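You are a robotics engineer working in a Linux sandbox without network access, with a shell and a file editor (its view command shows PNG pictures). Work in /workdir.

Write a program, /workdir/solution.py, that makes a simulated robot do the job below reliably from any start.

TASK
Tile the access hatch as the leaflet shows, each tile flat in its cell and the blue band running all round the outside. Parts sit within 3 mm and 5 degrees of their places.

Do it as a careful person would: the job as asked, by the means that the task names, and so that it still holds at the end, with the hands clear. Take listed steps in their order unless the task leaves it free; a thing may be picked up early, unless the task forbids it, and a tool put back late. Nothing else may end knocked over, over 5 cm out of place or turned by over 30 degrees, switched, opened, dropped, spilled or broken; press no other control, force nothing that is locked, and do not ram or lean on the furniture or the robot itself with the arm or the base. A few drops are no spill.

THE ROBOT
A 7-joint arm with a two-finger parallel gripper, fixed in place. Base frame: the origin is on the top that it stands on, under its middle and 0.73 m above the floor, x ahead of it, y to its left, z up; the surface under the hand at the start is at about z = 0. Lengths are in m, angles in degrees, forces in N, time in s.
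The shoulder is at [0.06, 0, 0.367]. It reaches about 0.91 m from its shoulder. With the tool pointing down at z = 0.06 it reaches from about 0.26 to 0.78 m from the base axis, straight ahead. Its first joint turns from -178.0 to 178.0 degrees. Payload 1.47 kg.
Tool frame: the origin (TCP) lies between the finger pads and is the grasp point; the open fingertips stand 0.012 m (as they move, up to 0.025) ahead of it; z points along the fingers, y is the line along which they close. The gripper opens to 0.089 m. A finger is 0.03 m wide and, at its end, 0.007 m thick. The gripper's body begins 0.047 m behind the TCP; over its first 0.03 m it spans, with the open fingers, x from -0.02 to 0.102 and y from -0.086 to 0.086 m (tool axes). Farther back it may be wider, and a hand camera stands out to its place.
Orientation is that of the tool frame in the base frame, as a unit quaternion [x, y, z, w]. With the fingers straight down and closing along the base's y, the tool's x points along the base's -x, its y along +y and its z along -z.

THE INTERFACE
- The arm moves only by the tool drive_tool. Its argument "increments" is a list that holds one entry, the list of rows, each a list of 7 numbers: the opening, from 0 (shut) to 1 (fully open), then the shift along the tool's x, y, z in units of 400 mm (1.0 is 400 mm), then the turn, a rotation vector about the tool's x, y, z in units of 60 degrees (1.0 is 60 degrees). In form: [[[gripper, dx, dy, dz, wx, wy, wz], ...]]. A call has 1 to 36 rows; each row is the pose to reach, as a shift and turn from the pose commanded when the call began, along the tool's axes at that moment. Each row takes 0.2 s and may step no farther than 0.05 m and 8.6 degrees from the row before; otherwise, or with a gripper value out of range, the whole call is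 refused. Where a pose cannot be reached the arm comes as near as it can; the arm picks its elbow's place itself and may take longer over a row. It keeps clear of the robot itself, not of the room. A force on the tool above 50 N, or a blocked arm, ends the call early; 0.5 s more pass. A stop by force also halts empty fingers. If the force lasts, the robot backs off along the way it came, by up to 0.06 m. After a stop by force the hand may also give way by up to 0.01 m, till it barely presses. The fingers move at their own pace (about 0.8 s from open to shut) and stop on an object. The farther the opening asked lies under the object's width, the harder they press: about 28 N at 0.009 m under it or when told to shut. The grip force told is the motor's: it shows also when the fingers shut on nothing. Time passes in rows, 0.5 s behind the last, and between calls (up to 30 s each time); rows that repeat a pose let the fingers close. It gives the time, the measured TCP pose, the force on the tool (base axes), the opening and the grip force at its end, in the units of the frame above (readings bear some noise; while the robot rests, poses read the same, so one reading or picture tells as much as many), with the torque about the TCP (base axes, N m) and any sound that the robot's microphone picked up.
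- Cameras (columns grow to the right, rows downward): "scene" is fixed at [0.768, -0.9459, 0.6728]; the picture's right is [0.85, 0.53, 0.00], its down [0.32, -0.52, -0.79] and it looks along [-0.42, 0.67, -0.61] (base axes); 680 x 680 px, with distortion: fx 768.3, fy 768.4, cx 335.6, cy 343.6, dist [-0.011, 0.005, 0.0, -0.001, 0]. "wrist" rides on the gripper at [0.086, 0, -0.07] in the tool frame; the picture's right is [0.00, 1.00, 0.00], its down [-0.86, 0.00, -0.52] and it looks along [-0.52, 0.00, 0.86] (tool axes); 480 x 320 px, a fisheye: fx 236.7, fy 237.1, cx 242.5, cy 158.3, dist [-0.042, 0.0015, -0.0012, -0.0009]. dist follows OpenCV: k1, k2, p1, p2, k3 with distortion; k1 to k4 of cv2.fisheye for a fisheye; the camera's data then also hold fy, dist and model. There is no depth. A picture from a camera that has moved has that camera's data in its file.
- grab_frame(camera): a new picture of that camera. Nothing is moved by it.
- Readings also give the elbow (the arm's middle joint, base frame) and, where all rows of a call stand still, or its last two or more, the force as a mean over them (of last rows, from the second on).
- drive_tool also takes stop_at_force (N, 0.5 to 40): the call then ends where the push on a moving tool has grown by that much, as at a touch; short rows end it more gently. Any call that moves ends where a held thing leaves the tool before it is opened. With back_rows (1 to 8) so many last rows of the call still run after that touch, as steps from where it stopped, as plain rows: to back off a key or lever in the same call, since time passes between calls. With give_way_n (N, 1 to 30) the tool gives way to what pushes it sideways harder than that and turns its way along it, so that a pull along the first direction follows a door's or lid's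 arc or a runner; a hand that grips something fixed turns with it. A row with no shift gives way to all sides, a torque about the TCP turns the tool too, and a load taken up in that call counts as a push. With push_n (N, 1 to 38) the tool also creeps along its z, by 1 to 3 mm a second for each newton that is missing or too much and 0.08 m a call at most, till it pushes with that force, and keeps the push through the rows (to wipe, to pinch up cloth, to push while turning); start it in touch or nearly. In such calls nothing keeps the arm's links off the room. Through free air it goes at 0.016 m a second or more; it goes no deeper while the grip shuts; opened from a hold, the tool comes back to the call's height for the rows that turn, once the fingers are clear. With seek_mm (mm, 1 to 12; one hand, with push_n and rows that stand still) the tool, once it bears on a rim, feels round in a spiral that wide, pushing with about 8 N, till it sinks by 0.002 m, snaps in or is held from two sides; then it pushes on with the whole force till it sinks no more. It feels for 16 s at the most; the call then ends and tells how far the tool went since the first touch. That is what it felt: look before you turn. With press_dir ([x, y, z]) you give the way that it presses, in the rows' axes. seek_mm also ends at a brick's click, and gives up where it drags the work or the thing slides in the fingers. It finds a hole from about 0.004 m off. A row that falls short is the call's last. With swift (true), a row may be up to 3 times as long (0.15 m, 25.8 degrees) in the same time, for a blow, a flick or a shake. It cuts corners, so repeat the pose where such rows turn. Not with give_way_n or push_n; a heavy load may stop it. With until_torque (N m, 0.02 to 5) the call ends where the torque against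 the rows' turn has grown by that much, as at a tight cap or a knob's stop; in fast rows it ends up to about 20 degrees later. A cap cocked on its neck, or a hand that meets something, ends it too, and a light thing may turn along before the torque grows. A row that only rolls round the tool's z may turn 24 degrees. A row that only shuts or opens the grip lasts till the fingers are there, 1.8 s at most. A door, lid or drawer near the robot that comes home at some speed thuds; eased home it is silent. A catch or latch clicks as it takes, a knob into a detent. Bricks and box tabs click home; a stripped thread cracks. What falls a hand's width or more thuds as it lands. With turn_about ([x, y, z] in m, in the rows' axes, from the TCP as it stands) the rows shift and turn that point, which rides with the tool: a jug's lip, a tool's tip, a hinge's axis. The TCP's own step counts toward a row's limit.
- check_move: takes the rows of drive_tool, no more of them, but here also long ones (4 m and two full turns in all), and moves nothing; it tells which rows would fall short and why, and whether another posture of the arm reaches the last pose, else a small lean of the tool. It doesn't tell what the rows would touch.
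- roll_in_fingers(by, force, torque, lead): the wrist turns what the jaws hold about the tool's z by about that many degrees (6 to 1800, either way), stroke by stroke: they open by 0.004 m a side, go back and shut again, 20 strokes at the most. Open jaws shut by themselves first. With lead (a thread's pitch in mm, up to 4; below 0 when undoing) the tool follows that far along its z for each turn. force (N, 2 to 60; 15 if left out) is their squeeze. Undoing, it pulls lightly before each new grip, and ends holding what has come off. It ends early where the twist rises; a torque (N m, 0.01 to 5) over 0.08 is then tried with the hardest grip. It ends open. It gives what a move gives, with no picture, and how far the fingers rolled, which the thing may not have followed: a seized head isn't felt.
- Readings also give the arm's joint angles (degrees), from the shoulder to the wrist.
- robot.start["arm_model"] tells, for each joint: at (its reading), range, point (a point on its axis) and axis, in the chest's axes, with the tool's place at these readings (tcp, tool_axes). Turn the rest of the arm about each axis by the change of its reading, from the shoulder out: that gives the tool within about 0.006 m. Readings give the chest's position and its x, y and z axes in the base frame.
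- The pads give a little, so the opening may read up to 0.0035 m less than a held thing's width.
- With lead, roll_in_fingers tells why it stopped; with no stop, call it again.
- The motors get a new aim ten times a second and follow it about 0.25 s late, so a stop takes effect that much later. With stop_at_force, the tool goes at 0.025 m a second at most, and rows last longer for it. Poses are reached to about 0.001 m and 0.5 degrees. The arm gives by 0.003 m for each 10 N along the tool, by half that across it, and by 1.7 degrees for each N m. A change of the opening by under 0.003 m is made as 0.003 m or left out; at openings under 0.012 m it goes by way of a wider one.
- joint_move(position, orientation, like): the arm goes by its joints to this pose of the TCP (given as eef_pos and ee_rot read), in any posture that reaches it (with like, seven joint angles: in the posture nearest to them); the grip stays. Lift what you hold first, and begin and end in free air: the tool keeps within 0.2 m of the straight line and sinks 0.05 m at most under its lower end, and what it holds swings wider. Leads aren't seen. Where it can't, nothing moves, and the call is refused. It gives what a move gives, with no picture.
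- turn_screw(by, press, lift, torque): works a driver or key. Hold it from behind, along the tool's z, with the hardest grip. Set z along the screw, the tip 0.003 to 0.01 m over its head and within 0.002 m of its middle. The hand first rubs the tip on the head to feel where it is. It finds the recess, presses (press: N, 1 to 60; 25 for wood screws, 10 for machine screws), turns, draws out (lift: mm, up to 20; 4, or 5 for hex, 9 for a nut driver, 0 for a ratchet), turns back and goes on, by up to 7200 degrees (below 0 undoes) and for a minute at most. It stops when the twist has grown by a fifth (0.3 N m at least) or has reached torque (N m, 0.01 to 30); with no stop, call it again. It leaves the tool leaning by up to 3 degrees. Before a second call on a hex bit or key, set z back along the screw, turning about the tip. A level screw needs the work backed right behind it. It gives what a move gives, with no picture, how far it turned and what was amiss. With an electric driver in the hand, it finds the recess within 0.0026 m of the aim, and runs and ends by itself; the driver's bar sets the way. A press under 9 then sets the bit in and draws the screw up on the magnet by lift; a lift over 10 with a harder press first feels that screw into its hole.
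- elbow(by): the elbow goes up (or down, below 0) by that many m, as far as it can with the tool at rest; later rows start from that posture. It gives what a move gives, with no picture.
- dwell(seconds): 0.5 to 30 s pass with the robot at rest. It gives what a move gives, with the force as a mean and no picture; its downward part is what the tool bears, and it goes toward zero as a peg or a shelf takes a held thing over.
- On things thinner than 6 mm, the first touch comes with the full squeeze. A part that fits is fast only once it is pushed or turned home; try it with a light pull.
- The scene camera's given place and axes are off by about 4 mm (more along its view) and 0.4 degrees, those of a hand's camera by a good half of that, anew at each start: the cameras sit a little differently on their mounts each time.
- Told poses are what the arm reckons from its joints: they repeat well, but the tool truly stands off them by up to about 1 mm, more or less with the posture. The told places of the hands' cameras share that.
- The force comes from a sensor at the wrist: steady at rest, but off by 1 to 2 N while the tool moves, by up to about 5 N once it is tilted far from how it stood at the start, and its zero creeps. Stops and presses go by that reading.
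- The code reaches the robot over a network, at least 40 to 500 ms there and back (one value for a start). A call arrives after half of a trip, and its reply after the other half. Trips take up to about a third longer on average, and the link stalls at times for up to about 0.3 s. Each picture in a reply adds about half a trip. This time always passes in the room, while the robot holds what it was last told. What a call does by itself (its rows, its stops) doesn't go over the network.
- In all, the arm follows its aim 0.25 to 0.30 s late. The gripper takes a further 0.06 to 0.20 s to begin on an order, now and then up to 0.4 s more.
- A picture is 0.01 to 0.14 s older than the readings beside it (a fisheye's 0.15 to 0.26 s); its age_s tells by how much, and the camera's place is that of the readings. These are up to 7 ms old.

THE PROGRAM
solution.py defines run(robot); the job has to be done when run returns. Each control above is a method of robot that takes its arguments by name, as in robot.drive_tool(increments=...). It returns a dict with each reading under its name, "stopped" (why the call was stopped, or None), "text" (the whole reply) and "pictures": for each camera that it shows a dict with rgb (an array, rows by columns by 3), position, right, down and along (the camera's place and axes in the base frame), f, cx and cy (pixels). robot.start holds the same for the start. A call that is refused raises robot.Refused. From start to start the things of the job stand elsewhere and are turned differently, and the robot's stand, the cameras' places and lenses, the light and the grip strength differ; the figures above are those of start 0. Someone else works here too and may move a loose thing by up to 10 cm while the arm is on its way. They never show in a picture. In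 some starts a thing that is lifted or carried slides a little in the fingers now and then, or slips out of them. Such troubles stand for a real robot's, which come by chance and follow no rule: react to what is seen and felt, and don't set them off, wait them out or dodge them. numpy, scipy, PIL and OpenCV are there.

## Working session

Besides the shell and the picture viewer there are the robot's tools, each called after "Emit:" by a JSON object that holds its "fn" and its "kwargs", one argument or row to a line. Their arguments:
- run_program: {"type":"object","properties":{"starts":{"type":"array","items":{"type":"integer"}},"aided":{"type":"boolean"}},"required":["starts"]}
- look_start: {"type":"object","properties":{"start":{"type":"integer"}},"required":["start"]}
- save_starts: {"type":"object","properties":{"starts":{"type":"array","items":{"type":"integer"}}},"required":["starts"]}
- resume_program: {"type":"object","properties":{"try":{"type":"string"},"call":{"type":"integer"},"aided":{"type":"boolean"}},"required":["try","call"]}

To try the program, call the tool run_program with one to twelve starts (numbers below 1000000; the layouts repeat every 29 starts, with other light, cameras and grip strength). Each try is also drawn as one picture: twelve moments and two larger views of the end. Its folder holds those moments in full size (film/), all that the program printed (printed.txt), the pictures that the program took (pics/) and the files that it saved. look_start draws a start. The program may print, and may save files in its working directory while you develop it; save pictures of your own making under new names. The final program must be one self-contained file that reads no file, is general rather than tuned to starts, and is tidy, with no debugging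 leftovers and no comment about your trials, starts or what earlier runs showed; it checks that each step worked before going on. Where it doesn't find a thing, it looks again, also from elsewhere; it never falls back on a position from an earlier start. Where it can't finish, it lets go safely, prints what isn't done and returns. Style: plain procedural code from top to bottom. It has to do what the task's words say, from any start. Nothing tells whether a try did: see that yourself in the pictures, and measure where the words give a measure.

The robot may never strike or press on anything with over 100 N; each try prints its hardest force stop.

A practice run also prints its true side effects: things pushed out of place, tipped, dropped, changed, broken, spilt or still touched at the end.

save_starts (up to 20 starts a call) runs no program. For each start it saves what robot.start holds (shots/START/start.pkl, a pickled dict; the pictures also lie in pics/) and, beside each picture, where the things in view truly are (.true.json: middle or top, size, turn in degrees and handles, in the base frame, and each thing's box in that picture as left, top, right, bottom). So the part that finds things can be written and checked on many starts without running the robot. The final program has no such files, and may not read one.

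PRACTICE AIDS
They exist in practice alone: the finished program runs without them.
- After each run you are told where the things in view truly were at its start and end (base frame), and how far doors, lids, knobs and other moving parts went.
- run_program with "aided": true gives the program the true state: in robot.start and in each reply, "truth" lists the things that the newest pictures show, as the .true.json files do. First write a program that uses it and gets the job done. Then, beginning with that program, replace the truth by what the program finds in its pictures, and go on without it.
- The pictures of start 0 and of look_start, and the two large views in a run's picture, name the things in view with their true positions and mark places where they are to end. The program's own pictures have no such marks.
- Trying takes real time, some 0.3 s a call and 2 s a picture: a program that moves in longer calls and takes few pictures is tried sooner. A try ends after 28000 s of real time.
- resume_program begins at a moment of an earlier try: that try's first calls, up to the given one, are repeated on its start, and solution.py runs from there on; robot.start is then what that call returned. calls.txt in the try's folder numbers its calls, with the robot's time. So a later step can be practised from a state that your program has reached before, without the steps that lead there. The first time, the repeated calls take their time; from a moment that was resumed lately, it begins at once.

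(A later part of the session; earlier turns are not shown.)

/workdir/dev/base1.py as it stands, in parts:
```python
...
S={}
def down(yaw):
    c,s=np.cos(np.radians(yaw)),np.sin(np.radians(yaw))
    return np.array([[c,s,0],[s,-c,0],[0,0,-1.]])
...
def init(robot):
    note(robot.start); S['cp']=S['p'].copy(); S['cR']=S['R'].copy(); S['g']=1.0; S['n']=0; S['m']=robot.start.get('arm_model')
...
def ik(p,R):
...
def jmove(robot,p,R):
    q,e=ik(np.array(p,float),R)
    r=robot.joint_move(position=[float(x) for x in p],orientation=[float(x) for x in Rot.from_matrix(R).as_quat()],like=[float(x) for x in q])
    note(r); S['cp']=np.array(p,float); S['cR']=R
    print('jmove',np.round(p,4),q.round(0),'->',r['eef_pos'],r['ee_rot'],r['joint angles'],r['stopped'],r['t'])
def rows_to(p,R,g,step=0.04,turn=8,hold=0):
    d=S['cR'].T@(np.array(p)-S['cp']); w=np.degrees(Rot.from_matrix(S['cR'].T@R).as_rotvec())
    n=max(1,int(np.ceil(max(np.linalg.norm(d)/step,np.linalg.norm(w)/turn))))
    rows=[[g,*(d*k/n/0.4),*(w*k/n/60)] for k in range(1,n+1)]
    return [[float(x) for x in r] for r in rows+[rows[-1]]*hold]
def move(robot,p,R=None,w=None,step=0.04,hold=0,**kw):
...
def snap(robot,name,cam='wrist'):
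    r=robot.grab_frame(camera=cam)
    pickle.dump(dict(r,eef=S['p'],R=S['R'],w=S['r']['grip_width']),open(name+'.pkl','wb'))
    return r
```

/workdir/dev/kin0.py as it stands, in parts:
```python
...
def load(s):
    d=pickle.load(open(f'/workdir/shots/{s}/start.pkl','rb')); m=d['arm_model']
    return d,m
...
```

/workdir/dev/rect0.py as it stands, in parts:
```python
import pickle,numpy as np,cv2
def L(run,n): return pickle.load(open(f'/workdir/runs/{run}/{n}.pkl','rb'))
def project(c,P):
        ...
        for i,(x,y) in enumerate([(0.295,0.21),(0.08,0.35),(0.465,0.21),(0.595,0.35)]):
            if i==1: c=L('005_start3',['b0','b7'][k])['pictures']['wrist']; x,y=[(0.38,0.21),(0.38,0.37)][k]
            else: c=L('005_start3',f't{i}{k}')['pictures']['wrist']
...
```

View /workdir/pics/r1.png

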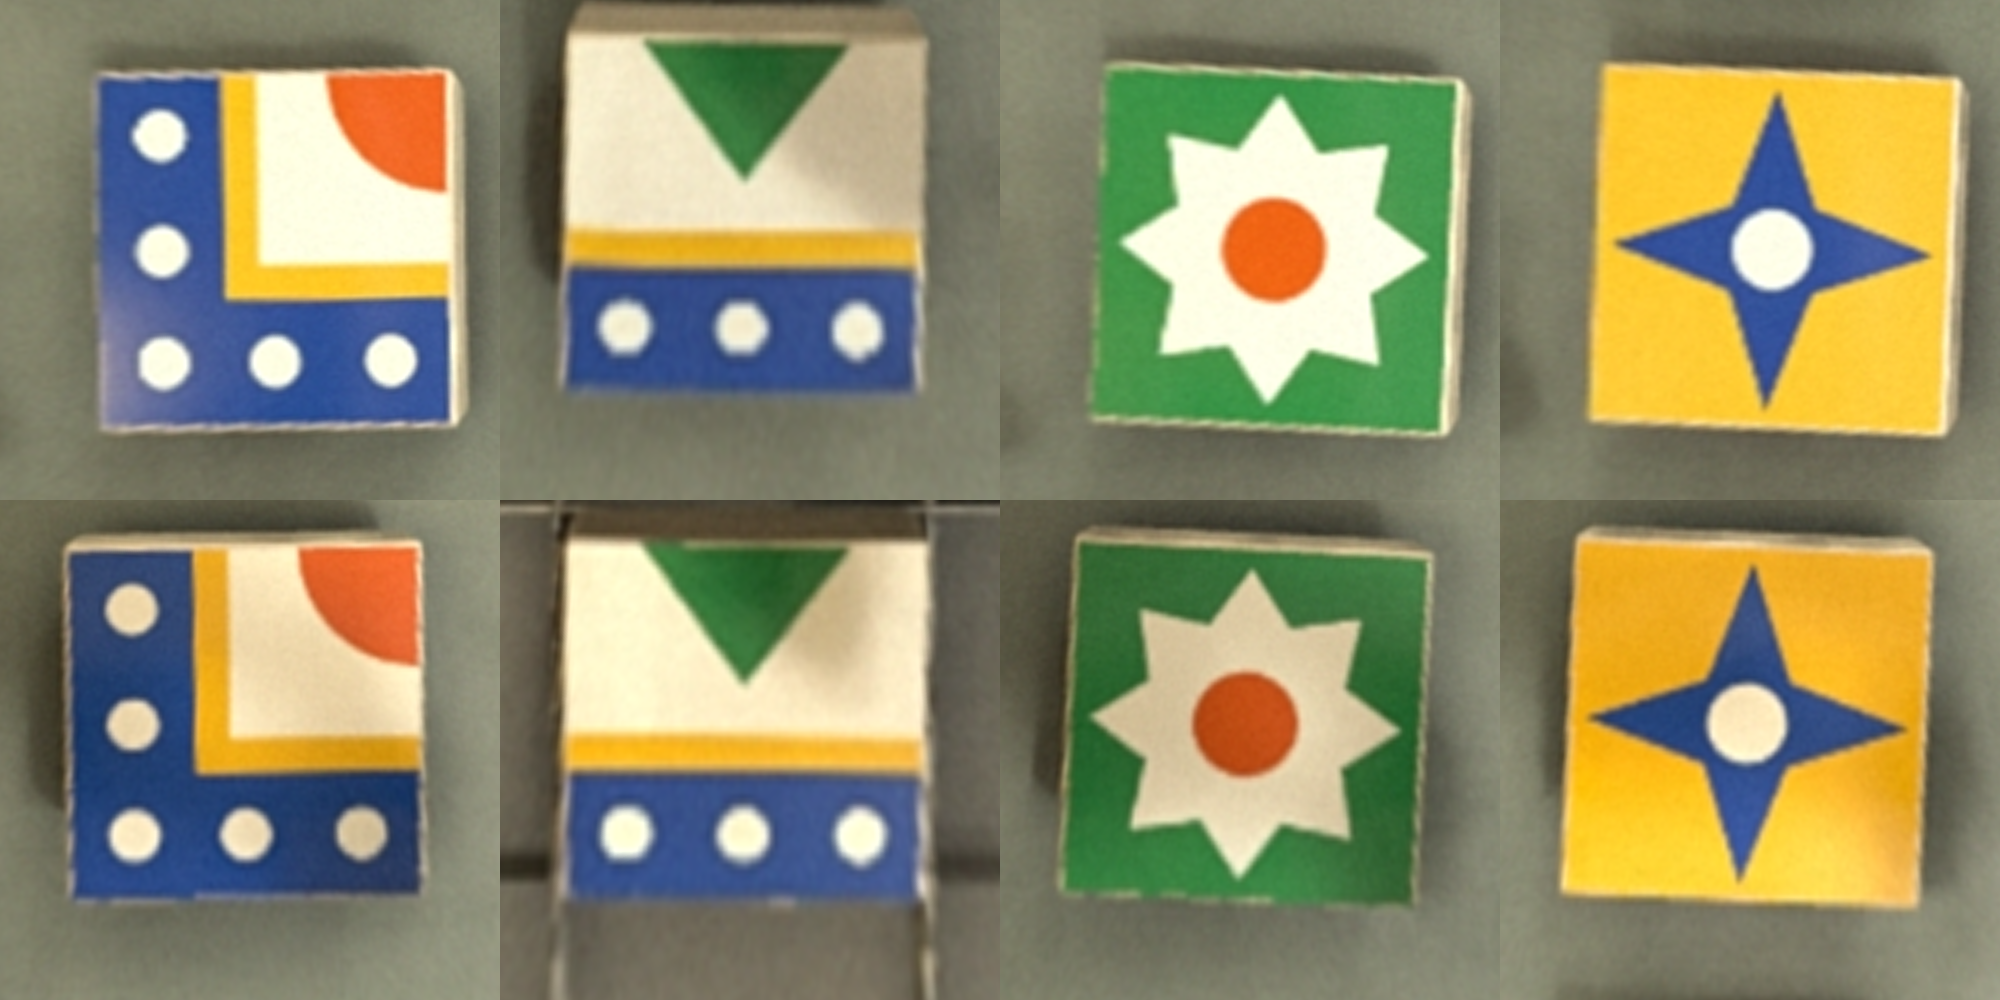

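View /workdir/pics/r2.png

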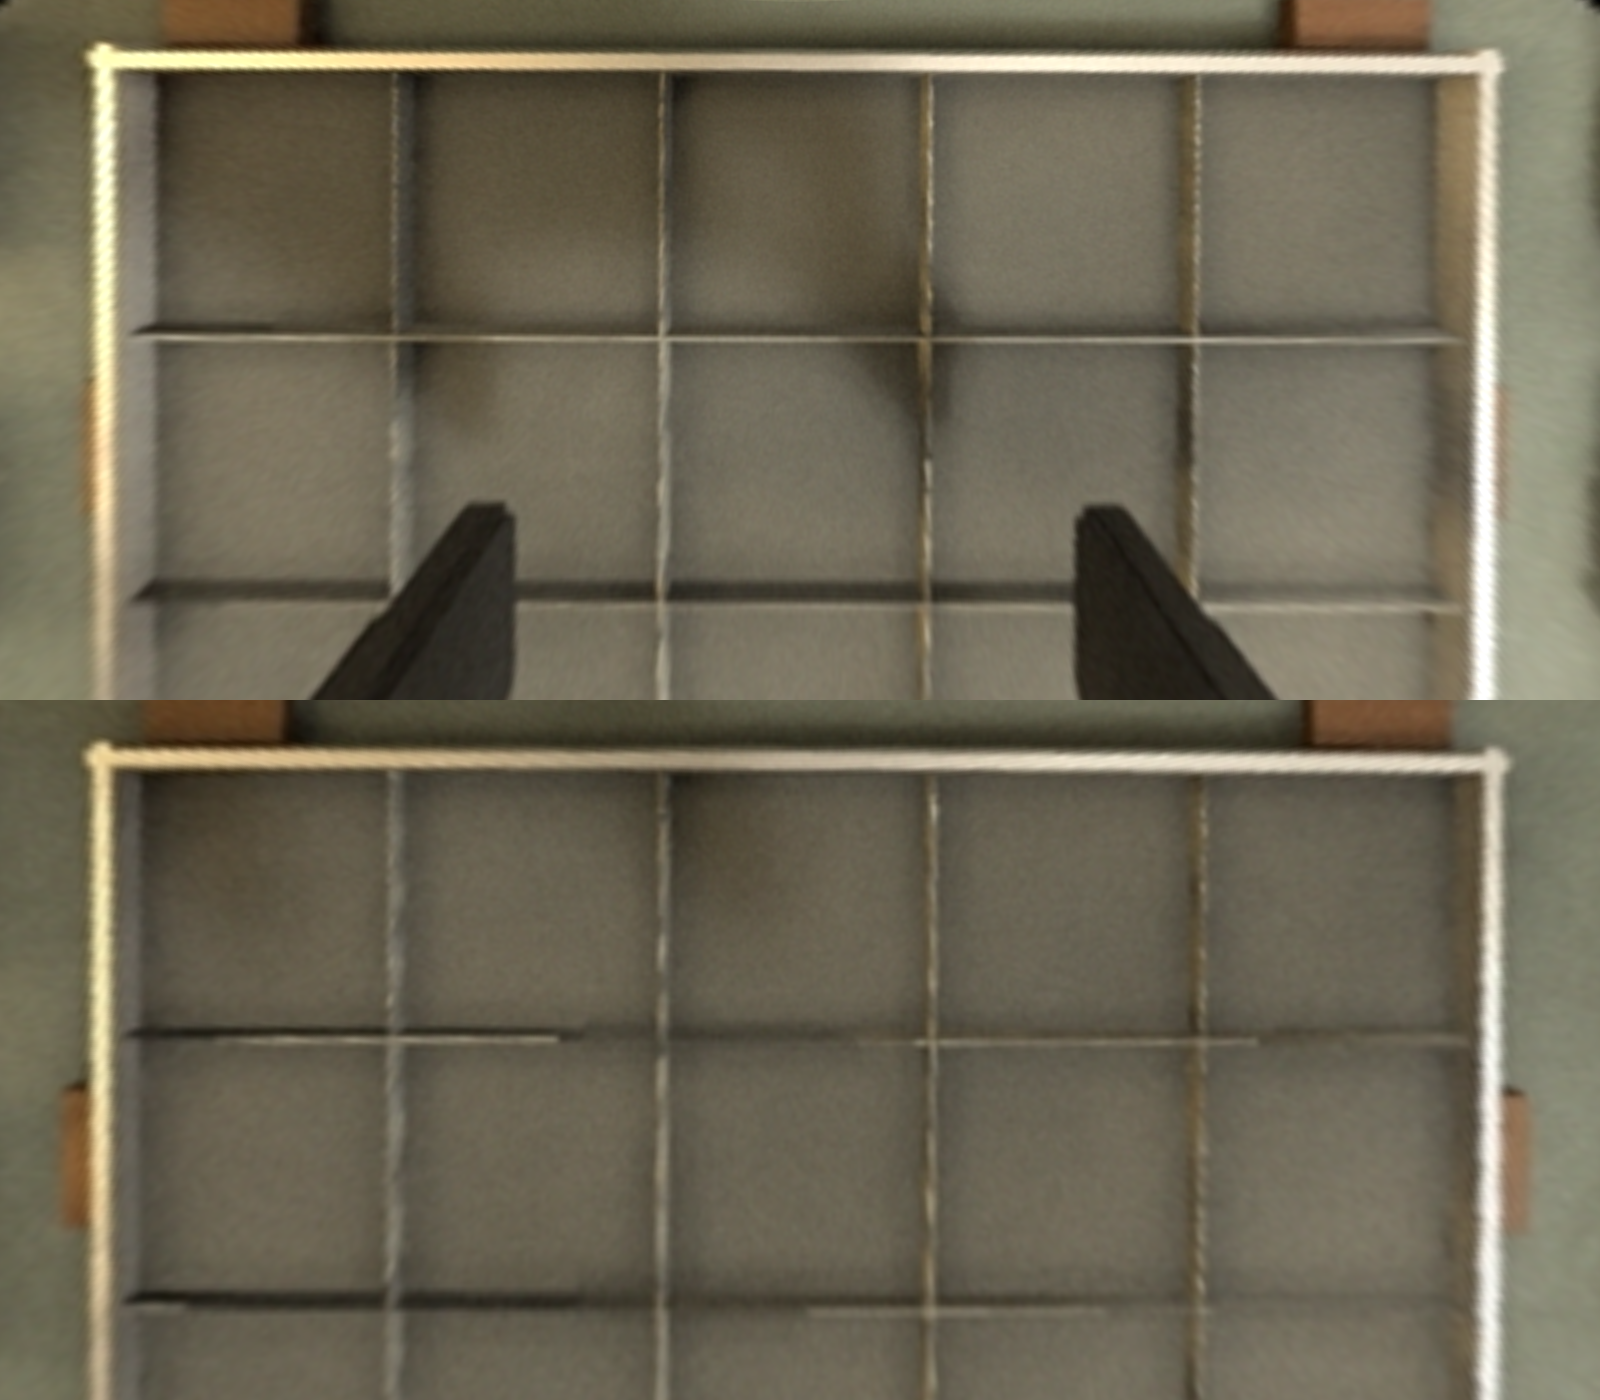

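```bash
cd /workdir/dev; cat > v1.py <<'EOF'
import numpy as np, cv2, pickle
from scipy.spatial.transform import Rotation as Rot
from scipy.optimize import least_squares
MM=0.001
WHITE, BLUE, YELLOW, GREEN, RED = (240,235,215),(45,75,155),(245,190,45),(50,135,65),(230,85,35)

def box(x0,y0,x1,y1): return np.array([[x0,y0],[x1,y0],[x1,y1],[x0,y1]],float)
def star(points,outer,inner,x=0,y=0):
    a=np.arange(2*points)*np.pi/points
    return np.c_[np.cos(a),np.sin(a)]*np.tile([outer,inner],points)[:,None]+[x,y]
def disc(x,y,r): return star(16,r,r,x,y)
def designs(b=7.5,s=2.5,dy=16.25,dx=16.67,dr=3.75,cx=16.5,ta=-5,tw=15,qr=17,so=22,si=15,sr=7.5,fo=22.5,fi=8.4,fr=5.75,E=25):
  return {
 'border':[(BLUE,box(-30,-30,30,30)),(YELLOW,box(-30,-30,30,b)),(WHITE,box(-30,-30,30,s)),(GREEN,np.array([[-tw,-E],[tw,-E],[0,ta]],float))]+[(WHITE,disc(x,dy,dr)) for x in (-dx,0,dx)],
 'corner':[(BLUE,box(-30,-30,30,30)),(YELLOW,box(-b,-30,30,b)),(WHITE,box(-s,-30,30,s)),(RED,disc(E,-E,qr))]+[(WHITE,disc(x,y,dr)) for x,y in ((-dy,dy),(0,dy),(cx,dy),(-dy,0),(-dy,-cx))],
 'star':[(GREEN,box(-30,-30,30,30)),(WHITE,star(8,so,si)),(RED,disc(0,0,sr))],
 'flower':[(YELLOW,box(-30,-30,30,30)),(BLUE,star(4,fo,fi)),(WHITE,disc(0,0,fr))]}
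def paint(design):
    im=np.zeros((600,600,3),np.uint8)
    for c,poly in design: cv2.fillPoly(im,[np.round(((poly+30)*10-0.5)*16).astype(np.int32)],c,shift=4)
    return im.astype(np.float32)
def edge_model(design,step=1.2):
    im=paint(design); P=[];N=[];I=[]
    for k,(c,poly) in enumerate(design[1:]):
        for j,(a,b) in enumerate(zip(poly,np.roll(poly,-1,0))):
            L=np.linalg.norm(b-a); n=max(1,int(L/step))
            for t in (np.arange(n)+.5)/n:
                P.append(a+t*(b-a)); N.append([(b-a)[1]/L,-(b-a)[0]/L]); I.append((k,j,t))
    P,N=np.array(P),np.array(N)
    def at(d):
        ij=np.clip(((P+d*N+30)*10).astype(int),0,599); return im[ij[:,1],ij[:,0]]
    C=at(.3)-at(-.3)
    ok=(np.abs(P).max(1)<23)&(at(.3)==at(2)).all(1)&(at(-.3)==at(-2)).all(1)&C.any(1)
    z=np.zeros((ok.sum(),1))
    return dict(p=np.c_[P[ok]*MM,z],n=np.c_[N[ok],z],c=C[ok]/np.linalg.norm(C[ok],axis=1)[:,None],idx=[i for i,o in zip(I,ok) if o])
def make_view(pic,mount=np.zeros(6)):
    v=dict(pic); v['img']=pic['rgb'].astype(np.float32)
    return remount(v,mount)
def remount(v,mount):
    M=np.array([v['right'],v['down'],v['along']]); U,_,Vt=np.linalg.svd(M); M=U@Vt
    return dict(v,C=v['position']+mount[:3]@M,M=Rot.from_rotvec(mount[3:]).as_matrix()@M)
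def project(v,P):
    Q=(P-v['C'])@v['M'].T; k=v['dist']
    if v['model']=='fisheye':
        r=np.hypot(Q[...,0],Q[...,1])+1e-12; th=np.arctan2(r,Q[...,2]); t2=th*th
        d=th*(1+t2*(k[0]+t2*(k[1]+t2*(k[2]+t2*k[3]))))/r
        x,y=Q[...,0]*d,Q[...,1]*d
    else:
        z=np.maximum(Q[...,2],1e-3); a,b=np.clip(Q[...,0]/z,-1,1),np.clip(Q[...,1]/z,-1,1); r2=a*a+b*b
        d=1+r2*(k[0]+r2*(k[1]+r2*k[4]))
        x,y=a*d+2*k[2]*a*b+k[3]*(r2+2*a*a),b*d+k[2]*(r2+2*b*b)+2*k[3]*a*b
    return np.stack([v['f']*x+v['cx'],v['fy']*y+v['cy']],-1)
def sample(v,P):
    uv=project(v,P).astype(np.float32)
    return cv2.remap(v['img'],uv[...,0],uv[...,1],cv2.INTER_CUBIC)
def rot(pose):
    return (Rot.from_rotvec([pose[4],pose[5],0])*Rot.from_rotvec([0,0,pose[3]])).as_matrix()
def place(pose,P): return P@rot(pose).T+pose[:3]
def seen(v,uv):
    return (uv[...,1]>3)&(uv[...,1]<285)&(np.hypot(uv[...,0]-v['cx'],uv[...,1]-v['cy'])<228)
def find_edges(v,model,pose,reach):
    R=rot(pose); P=model['p']@R.T+pose[:3]; N=model['n']@R.T
    T=np.cross(R[:,2],N)
    uv=project(v,P); t=project(v,P+T*1e-4)-uv
    n=np.c_[t[:,1],-t[:,0]]/np.linalg.norm(t,axis=1)[:,None]
    g=((project(v,P+N*1e-4)-uv)*n).sum(1)/1e-4
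    n*=np.sign(g)[:,None]; g=np.abs(g)
    half=np.maximum(reach*g,1.5)
    K=int(np.ceil(half.max()*2))+3
    s=np.arange(-K,K+1)*0.5
    q=(uv[:,None]+s[None,:,None]*n[:,None]).astype(np.float32)
    prof=np.einsum('ijk,ik->ij',cv2.remap(v['img'],q[...,0],q[...,1],cv2.INTER_CUBIC),model['c'])
    d=cv2.filter2D(prof,-1,np.array([[-.5,-1,-1,0,1,1,.5]])/2.5)
    k=np.argmax(np.where(np.abs(s)[None]<=half[:,None],d*(1-.3*(s/half[:,None])**2),-1e9),1); i=np.arange(len(k))
    a,b,c=d[i,k-1],d[i,k],d[i,k+1]
    off=s[k]+0.5*np.clip((a-c)/(2*np.minimum(a-2*b+c,-1e-6)),-1,1)
    ok=seen(v,uv)&(b>10)&(b>=np.maximum(a,c)-0.05*b)
    return dict(ok=ok,p=model['p'][ok],uv=(uv+off[:,None]*n)[ok],n=n[ok],w=np.clip(b[ok]/40,0,1))
def misfit(v,e,pose): return ((project(v,place(pose,e['p']))-e['uv'])*e['n']).sum(1)
def fit(v,model,pose,sigma,reaches=(4,3,2,1,1)):
    prior=np.array(pose,float); pose=prior.copy(); sigma=np.array(sigma)
    for reach in reaches:
        e=find_edges(v,model,pose,reach*MM)
        if len(e['p'])<10: return pose,None
        for it in range(3):
            r=misfit(v,e,pose)
            J=np.stack([(misfit(v,e,pose+d*1e-5)-r)/1e-5 for d in np.eye(6)],1)
            w=e['w']/(1+(r/max(0.3,1.5*np.median(np.abs(r))))**2)/0.5**2
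            H=J.T@(J*w[:,None])+np.diag(sigma**-2.)
            pose=pose-np.linalg.solve(H,J.T@(w*r)+(pose-prior)/sigma**2)
    e['r']=misfit(v,e,pose); e['sd']=np.sqrt(np.diag(np.linalg.inv(H)))
    return pose,e
EOF
cat > cal1.py <<'EOF'
from v1 import *
import json
np.set_printoptions(precision=2,suppress=True,linewidth=150)
def L(run,n): return pickle.load(open(f'/workdir/runs/{run}/{n}.pkl','rb'))
T=[t for t in json.load(open('/workdir/shots/3/pics/000_scene.true.json'))['things'] if t['name'].endswith(' tile')]
names='a0 h0 h1 h2 h3 h4 h5 b0 b1 t00 t01 t10 t11 t20 t21 t30 t31'.split()
V={n:make_view(L('005_start3',n)['pictures']['wrist']) for n in names}
D=designs(); EM={k:edge_model(d) for k,d in D.items()}
print({k:len(m['p']) for k,m in EM.items()})
mount=np.zeros(6)
poses=np.array([[*t['centre'][:2],0.028,np.radians(t['yaw']),0,0] for t in T])
import inspect
sig=inspect.signature(designs).parameters; keys=list(sig); dp=np.array([sig[k].default for k in keys],float); dp0=dp.copy()
def pts(kind,dp):
    d=designs(*dp)[kind]
    return np.array([[*(d[k+1][1][j]*(1-t)+t*d[k+1][1][(j+1)%len(d[k+1][1])])*MM,0] for k,j,t in EM[kind]['idx']])
for rnd in range(2):
    obs=[]
    for n in names:
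        v=remount(V[n],mount)
        for i,t in enumerate(T):
            if n[0]=='t' and i==9: continue
            kind=t['name'].split()[0]
            if np.linalg.norm(poses[i][:3]-v['C'])>0.3 or not seen(v,project(v,poses[i][:3])): continue
            p,e=fit(v,EM[kind],poses[i],[.004,.004,.003,.03,.005,.005] if rnd==0 else [.001,.001,.001,.01,.003,.003],(4,3,2,1,1) if rnd==0 else (1,1))
            if e is None: continue
            q=(np.abs(e['r'])<0.7).sum()/len(e['ok'])
            if rnd: print(n,i,kind,(p-poses[i])*[1e3,1e3,1e3,57,57,57],'q %.2f rms %.2f'%(q,np.median(np.abs(e['r']))*1.48))
            if q>0.75: obs.append((n,i,kind,e))
    def res(x):
        m=x[:6]*1e-3; out=[]; W={n:remount(V[n],m) for n in names}
        PP={k:pts(k,x[51:]) for k in D}
        for n,i,kind,e in obs:
            p=poses[i].copy(); p[[0,1,3]]+=x[6+3*i:9+3*i]*1e-3
            out.append(misfit(W[n],dict(e,p=PP[kind][e['ok']]),p)*e['w'])
        return np.concatenate(out+[x[6:51]*np.tile([1,1,.05],15),(x[51:]-dp0)*0.5])
    s=least_squares(res,np.r_[mount*1e3,np.zeros(45),dp],loss='soft_l1',f_scale=0.3,max_nfev=12)
    mount=s.x[:6]*1e-3; dp=s.x[51:]; print('mount',s.x[:6],np.median(np.abs(s.fun))*1.48); print(s.x[6:51].reshape(-1,3).T); print({k:round(float(x),2) for k,x in zip(keys,dp)})
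    for k in D: EM[k]['p']=pts(k,dp)
    if rnd==0: poses[:,3]+=s.x[8:51:3]*1e-3
np.save('mount3.npy',mount)
EOF
time python3 cal1.py
```

```text
{'border': 208, 'corner': 266, 'star': 146, 'flower': 128}
mount [-0.18  3.26 -0.95  3.33 -2.89  1.98] 0.20401096619810521
[[ 0.   -0.46 -0.48  0.   -0.01 -0.7   0.    0.    0.   -0.55  0.   -0.15 -0.51 -0.44 -0.44]
 [ 0.   -0.09 -0.17  0.    0.3  -0.06  0.    0.    0.   -0.1  -0.   -0.08 -0.07 -0.12 -0.1 ]
 [ 0.   -0.12 -0.75  0.    0.02 -0.01  0.   -0.    0.    1.01  0.   -0.51 -0.43  0.02 -2.26]]
{'b': 7.22, 's': 2.15, 'dy': 16.07, 'dx': 16.66, 'dr': 3.69, 'cx': 16.63, 'ta': -5.18, 'tw': 14.87, 'qr': 17.13, 'so': 22.57, 'si': 15.29, 'sr': 7.49, 'fo': 23.16, 'fi': 8.55, 'fr': 5.77, 'E': 25.12}
a0 14 star [-0.5   0.41  1.18 -0.22 -0.01 -0.  ] q 1.00 rms 0.23
h0 1 corner [-0.31  0.44  0.18  0.15 -0.1   0.04] q 0.75 rms 0.23
h0 9 border [-0.51  0.53  0.19  0.02 -0.06  0.02] q 1.00 rms 0.15
h1 4 border [ 0.02  0.36  0.16  0.13 -0.03 -0.03] q 0.53 rms 0.18
h1 12 flower [-0.37 -0.59 -0.   -0.14  0.01 -0.01] q 0.71 rms 0.23
h2 1 corner [-0.05  0.15  0.23  0.25 -0.08  0.03] q 1.00 rms 0.15
h2 13 flower [-0.19  0.06  0.33 -0.   -0.    0.  ] q 0.09 rms 0.37
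h3 1 corner [-0.89  0.69  0.36 -0.01 -0.01  0.01] q 0.36 rms 0.23
h3 2 corner [-0.86  0.11  0.15 -0.08 -0.08 -0.09] q 0.94 rms 0.20
h3 3 corner [-0.77 -0.11  0.2  -0.17 -0.08 -0.06] q 0.95 rms 0.26
h3 9 border [-1.2   0.47  0.09  0.07  0.    0.03] q 0.40 rms 0.10
h3 12 flower [-0.36 -0.13 -0.29 -0.02  0.03  0.02] q 1.00 rms 0.12
h4 1 corner [ 0.19  0.18  0.43  0.   -0.02  0.06] q 0.97 rms 0.12
h4 9 border [-0.18  0.03  0.2   0.18 -0.05 -0.03] q 1.00 rms 0.11
h4 14 star [-0.35  0.66  0.8  -0.2  -0.03 -0.03] q 1.00 rms 0.16
h5 0 corner [-0.02  0.03 -0.21 -0.07  0.01  0.01] q 0.64 rms 0.13
h5 4 border [-0.1   0.25 -0.07  0.05 -0.03 -0.05] q 1.00 rms 0.12
h5 5 border [-0.41 -0.42  0.13 -0.18  0.02 -0.02] q 0.88 rms 0.08
h5 9 border [-0.9   0.25  0.09 -0.06 -0.05 -0.03] q 1.00 rms 0.13
h5 12 flower [-0.37 -0.41 -0.09 -0.04  0.01  0.  ] q 0.99 rms 0.15
b0 1 corner [-0.69 -0.2  -0.13 -0.   -0.01  0.01] q 1.00 rms 0.09
b0 9 border [-0.64 -0.06  0.05  0.27  0.05  0.14] q 1.00 rms 0.17
b0 14 star [-0.89  0.38  0.62 -0.4  -0.   -0.02] q 0.70 rms 0.14
b1 1 corner [-0.52 -0.16 -0.09 -0.07 -0.02  0.01] q 1.00 rms 0.11
b1 9 border [-0.52 -0.22 -0.06  0.04  0.04 -0.04] q 1.00 rms 0.16
b1 14 star [-0.59  0.17  0.37 -0.33 -0.03 -0.09] q 0.97 rms 0.09
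t00 1 corner [-0.47 -0.12 -0.07  0.    0.04 -0.02] q 1.00 rms 0.11
t00 4 border [-0.1  -0.6   0.19  0.19  0.03  0.01] q 0.56 rms 0.25
t00 13 flower [-0.13 -0.22  0.19  0.08 -0.02 -0.  ] q 1.00 rms 0.12
t01 1 corner [-0.6  -0.14 -0.36 -0.04  0.    0.05] q 1.00 rms 0.13
t01 14 star [-0.84  0.01  0.02 -0.22 -0.04 -0.05] q 0.56 rms 0.26
t10 1 corner [-0.39 -0.17  0.02  0.02  0.03  0.  ] q 1.00 rms 0.14
t11 1 corner [-0.64 -0.25 -0.42 -0.1  -0.01  0.01] q 1.00 rms 0.10
t11 14 star [-0.35 -0.19 -0.16 -0.2  -0.01 -0.05] q 0.85 rms 0.09
t20 14 star [-0.46 -0.05 -0.13 -0.28  0.02  0.02] q 1.00 rms 0.11
t21 1 corner [-0.4  -0.15 -0.18 -0.16 -0.   -0.  ] q 0.51 rms 0.11
t21 14 star [-0.54 -0.32 -0.34 -0.36  0.03 -0.02] q 1.00 rms 0.13
t30 2 corner [-0.46 -0.03  0.23 -0.09 -0.02 -0.03] q 1.00 rms 0.09
t30 5 border [-0.71 -0.02  0.07 -0.05  0.04  0.03] q 1.00 rms 0.08
t30 12 flower [-0.65 -0.07  0.02 -0.09 -0.02 -0.  ] q 1.00 rms 0.12
t30 14 star [-0.06  0.09  0.39 -0.06 -0.02  0.02] q 0.46 rms 0.17
t31 2 corner [-0.37  0.22  0.27 -0.15 -0.05 -0.03] q 1.00 rms 0.21
t31 3 corner [ 0.08 -0.12  0.39  0.4  -0.02 -0.01] q 0.15 rms 0.20
t31 11 border [-0.46  0.1   0.35 -0.19 -0.09 -0.05] q 1.00 rms 0.16
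t31 12 flower [-0.32 -0.12 -0.13 -0.15  0.02  0.04] q 1.00 rms 0.11
t31 14 star [ 1.23 -0.25  0.22 -0.16 -0.02 -0.03] q 0.08 rms 1.21
mount [-0.18  3.24 -0.96  3.56 -2.9   2.01] 0.19984855350084807
[[-0.   -0.46 -0.49 -0.38 -0.03 -0.7   0.   -0.   -0.   -0.58 -0.   -0.15 -0.51 -0.5  -0.44]
 [-0.   -0.09 -0.18 -0.39  0.26 -0.05  0.    0.   -0.   -0.1  -0.   -0.07 -0.07 -0.11 -0.09]
 [-0.   -0.12 -2.06 -3.6   0.39 -0.14  0.   -0.   -0.    2.41 -0.   -3.09 -1.99  0.98 -5.54]]
{'b': 7.22, 's': 2.16, 'dy': 16.07, 'dx': 16.67, 'dr': 3.7, 'cx': 16.63, 'ta': -5.17, 'tw': 14.86, 'qr': 17.09, 'so': 22.58, 'si': 15.3, 'sr': 7.49, 'fo': 23.19, 'fi': 8.55, 'fr': 5.77, 'E': 25.09}
real	0m8.269s
user	0m10.290s
sys	0m0.188s
```

```bash
cd /workdir/dev; cat > prof1.py <<'EOF'
from v1 import *
def L(run,n): return pickle.load(open(f'/workdir/runs/{run}/{n}.pkl','rb'))
mount=np.load('mount3.npy')
rows=[]
# profiles along u (x) and v (y), sampled on the plane z=0.025 (rim top) and 0.023 (rib top)
def strip(n,axis,z,rng,o):
    v=make_view(L('005_start3',n)['pictures']['wrist'],mount)
    a=np.arange(*rng,0.1)*MM; b=(o+np.arange(-15,15,0.5))*MM
    A,B=np.meshgrid(a,b)
    P=np.dstack([A+0.3795,B+0.37,A*0+z]) if axis==0 else np.dstack([B+0.3795,A+0.37,A*0+z])
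    return a*1e3,sample(v,P).mean((0,2))
im=np.full((1400,1900,3),255,np.uint8)
def plot(k,a,p,col):
    x=(a-a[0])/(a[-1]-a[0])*1880+10; y=(k+1)*230-p*0.85
    cv2.polylines(im,[np.c_[x,y].astype(np.int32)],False,col,1,cv2.LINE_AA)
    for t in np.arange(np.ceil(a[0]/5)*5,a[-1],5):
        X=int((t-a[0])/(a[-1]-a[0])*1880+10); cv2.line(im,(X,(k+1)*230-8),(X,(k+1)*230),(0,0,0)); cv2.putText(im,'%d'%t,(X-10,(k+1)*230-10),0,0.4,(0,0,0))
cols=[(255,0,0),(0,150,0),(0,0,255),(0,150,200)]
for c,(n,o) in zip(cols,[('h1',56),('h5',56),('h0',0),('h3',56)]): plot(0,*strip(n,0,0.025,(70,160),o),c)
for c,(n,o) in zip(cols,[('h1',56),('h5',56),('t01',-56),('t00',-56)]): plot(1,*strip(n,0,0.025,(-160,-70),o),c)
for c,(n,o) in zip(cols,[('h1',0),('h5',0),('h0',110),('h4',55)]): plot(2,*strip(n,1,0.025,(15,105),o),c)
for c,(n,o) in zip(cols,[('b1',0),('b0',0),('h0',110),('t21',110)]): plot(3,*strip(n,1,0.025,(-105,-15),o),c)
for c,(n,o) in zip(cols,[('h0',0),('h2',0),('h1',56),('h4',0)]): plot(4,*strip(n,0,0.023,(10,100),o),c)
for c,(n,o) in zip(cols,[('h0',55),('h2',0),('h3',110),('h1',55)]): plot(5,*strip(n,1,0.023,(-45,45),o),c)
cv2.imwrite('../pics/p1.png',im)
v=make_view(L('005_start3','b7')['pictures']['wrist'],mount)
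v2=make_view(L('005_start3','t11')['pictures']['wrist'],mount)
cv2.imwrite('../pics/p2.png',cv2.resize(np.hstack([v2['rgb'],L('005_start3','t10')['pictures']['wrist']['rgb']])[...,::-1],None,fx=2,fy=2))
EOF
python3 prof1.py
```

```text
(no output)
```

View /workdir/pics/p1.png

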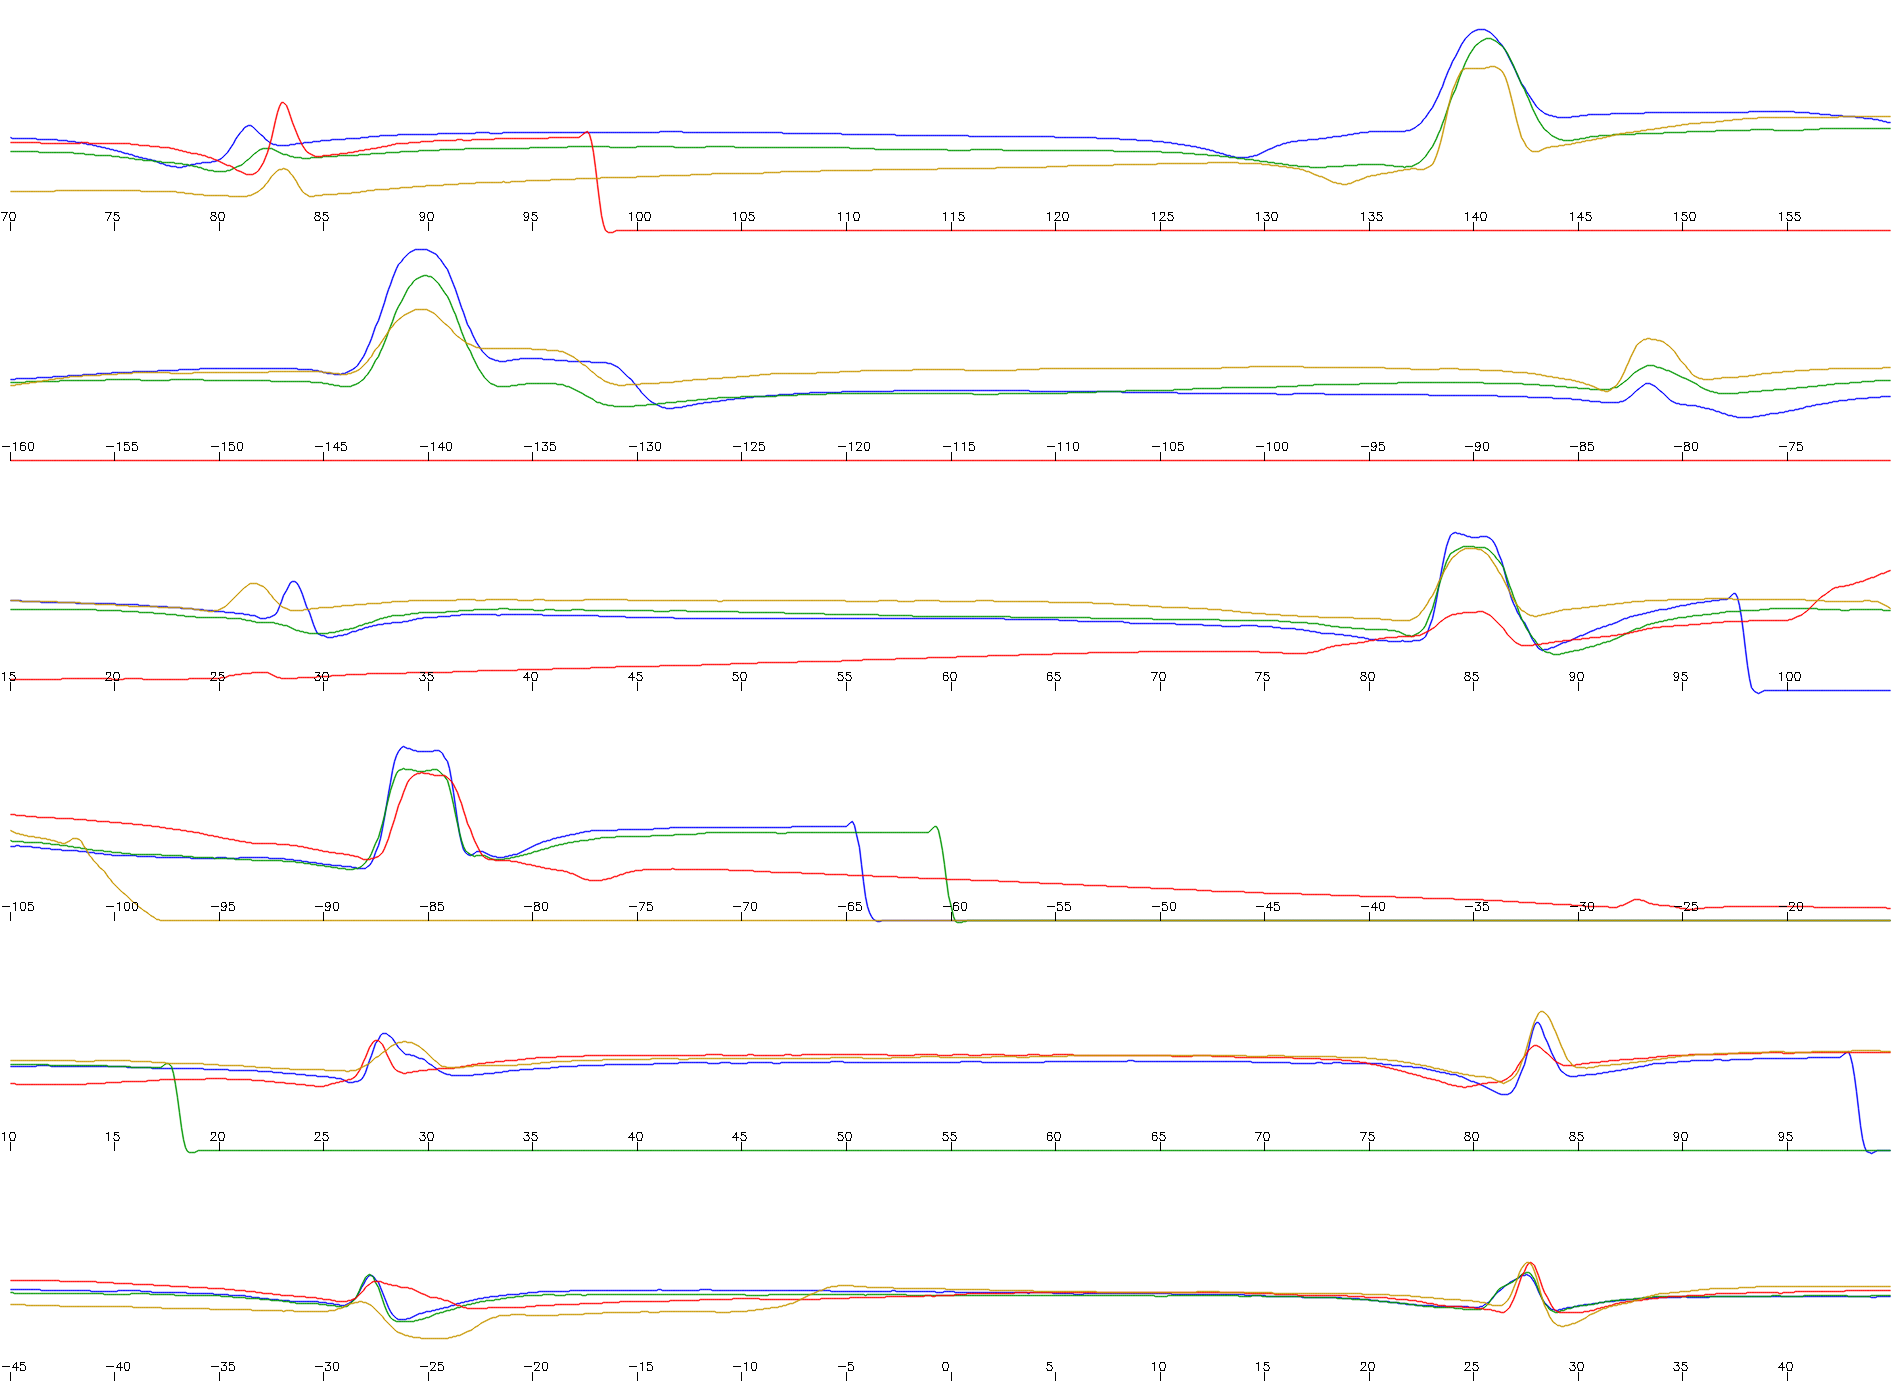

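View /workdir/pics/p2.png

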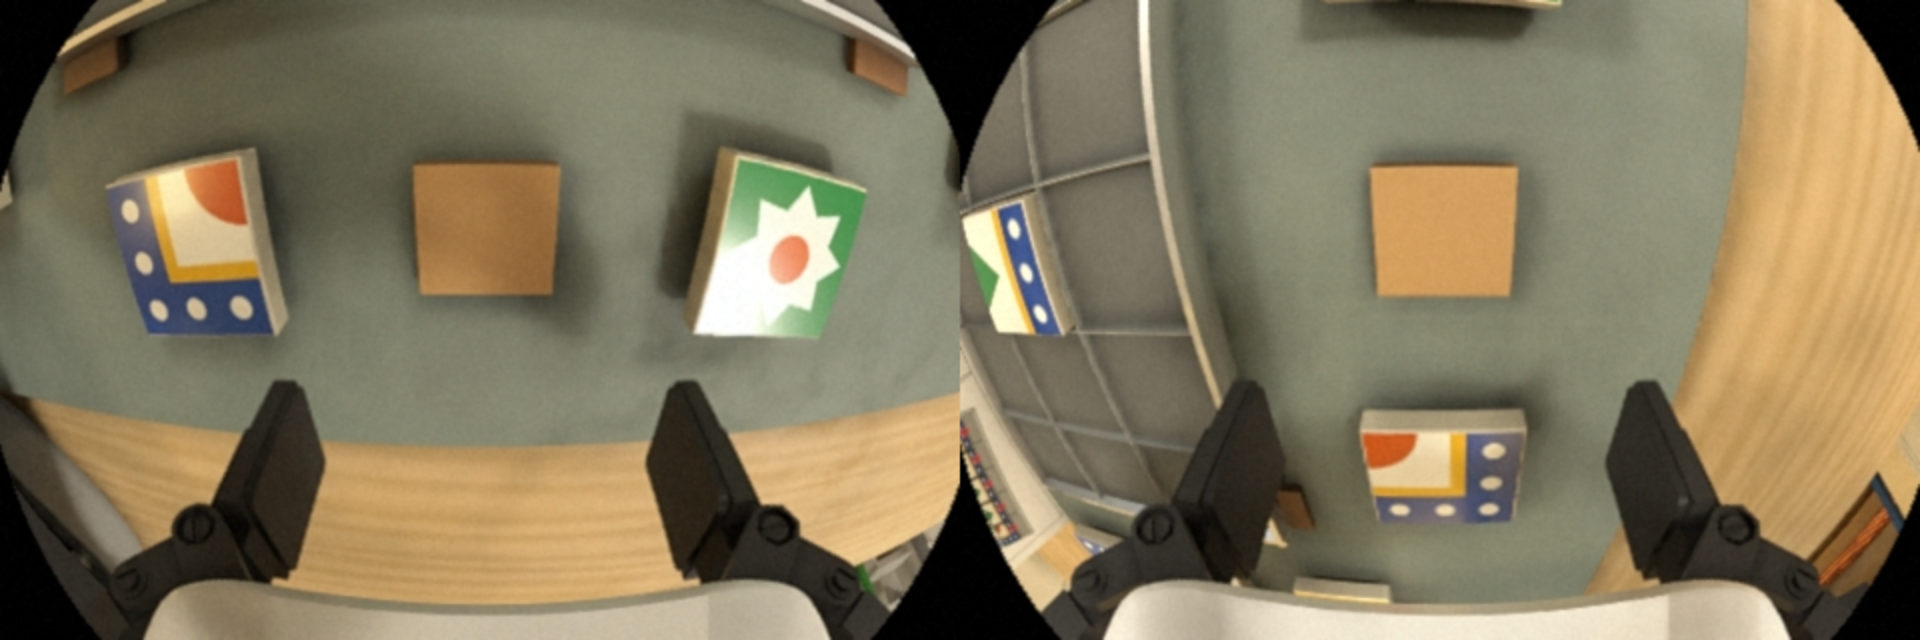

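```bash
cd /workdir/dev; cat > e3.py <<'EOF'
def lean(yaw,a):
    return down(yaw)@Rot.from_rotvec([0,np.radians(a),0]).as_matrix()
def chk(robot,way):
    rows=[]
    for p,R in way: rows.append(rows_to(p,R,0.066/0.0889,step=9,turn=999)[0])
    return robot.check_move(increments=[rows])['text']
def run(robot):
    init(robot)
    T=[t for t in robot.start['truth'] if t['name'].endswith(' tile')]
    T.sort(key=lambda t:np.hypot(t['centre'][0]-0.06,t['centre'][1]))
    b=0 if T[0]['centre'][1]>0.1 else -45
    move(robot,[*S['p'][:2],0.38])
    mid=np.mean([t['centre'] for t in T],0)
    for k in (0,90,-90):
        yaw=b+k
        c=np.array(T[0]['centre'][:2])+0.15*down(b)[:2,0]
        jmove(robot,[*c,0.3],down(yaw)); move(robot,[*c,0.15],w=0.066)
        if k==0:
            snap(robot,'n0');snap(robot,'n0s','scene')
            for p in ([0.11,0.19,0.09],[0.11,0.20,0.11],[0.11,0.20,0.13],[0.20,0.15,0.04],[0.17,0.15,0.04]): print('plate',p,chk(robot,[([p[0],p[1],0.2],down(45)),(p,down(45))]))
        for t in T[:3]:
            for a in (0,-8,-16,-24,-32) if k==0 else (0,-15,15):
                R=lean(yaw,a); p=np.array([*t['centre'][:2],0.024])-0.0225*R[:,2]
                q,e=ik(p,R)
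                print(t['centre'][:2],k,a,q.round(0),round(e,4),chk(robot,[(p+[0,0,0.03],R),(p,R)]))
        if k==0:
            c=np.array(T[-1]['centre'][:2])-0.2*down(b)[:2,0]-0.08*down(b+90)[:2,0]
            move(robot,[*c,0.15])
            for t in T[-3:]:
                for a in (0,10,20,25,30,35):
                    R=lean(yaw,a); p=np.array([*t['centre'][:2],0.024])-0.0225*R[:,2]
                    q,e=ik(p,R)
                    print(t['centre'][:2],k,a,q.round(0),round(e,4),chk(robot,[(p+[0,0,0.03],R),(p,R)]))
        move(robot,[*c,0.3])
EOF
cat base1.py e3.py > ../solution.py
```

```text
(no output)
```

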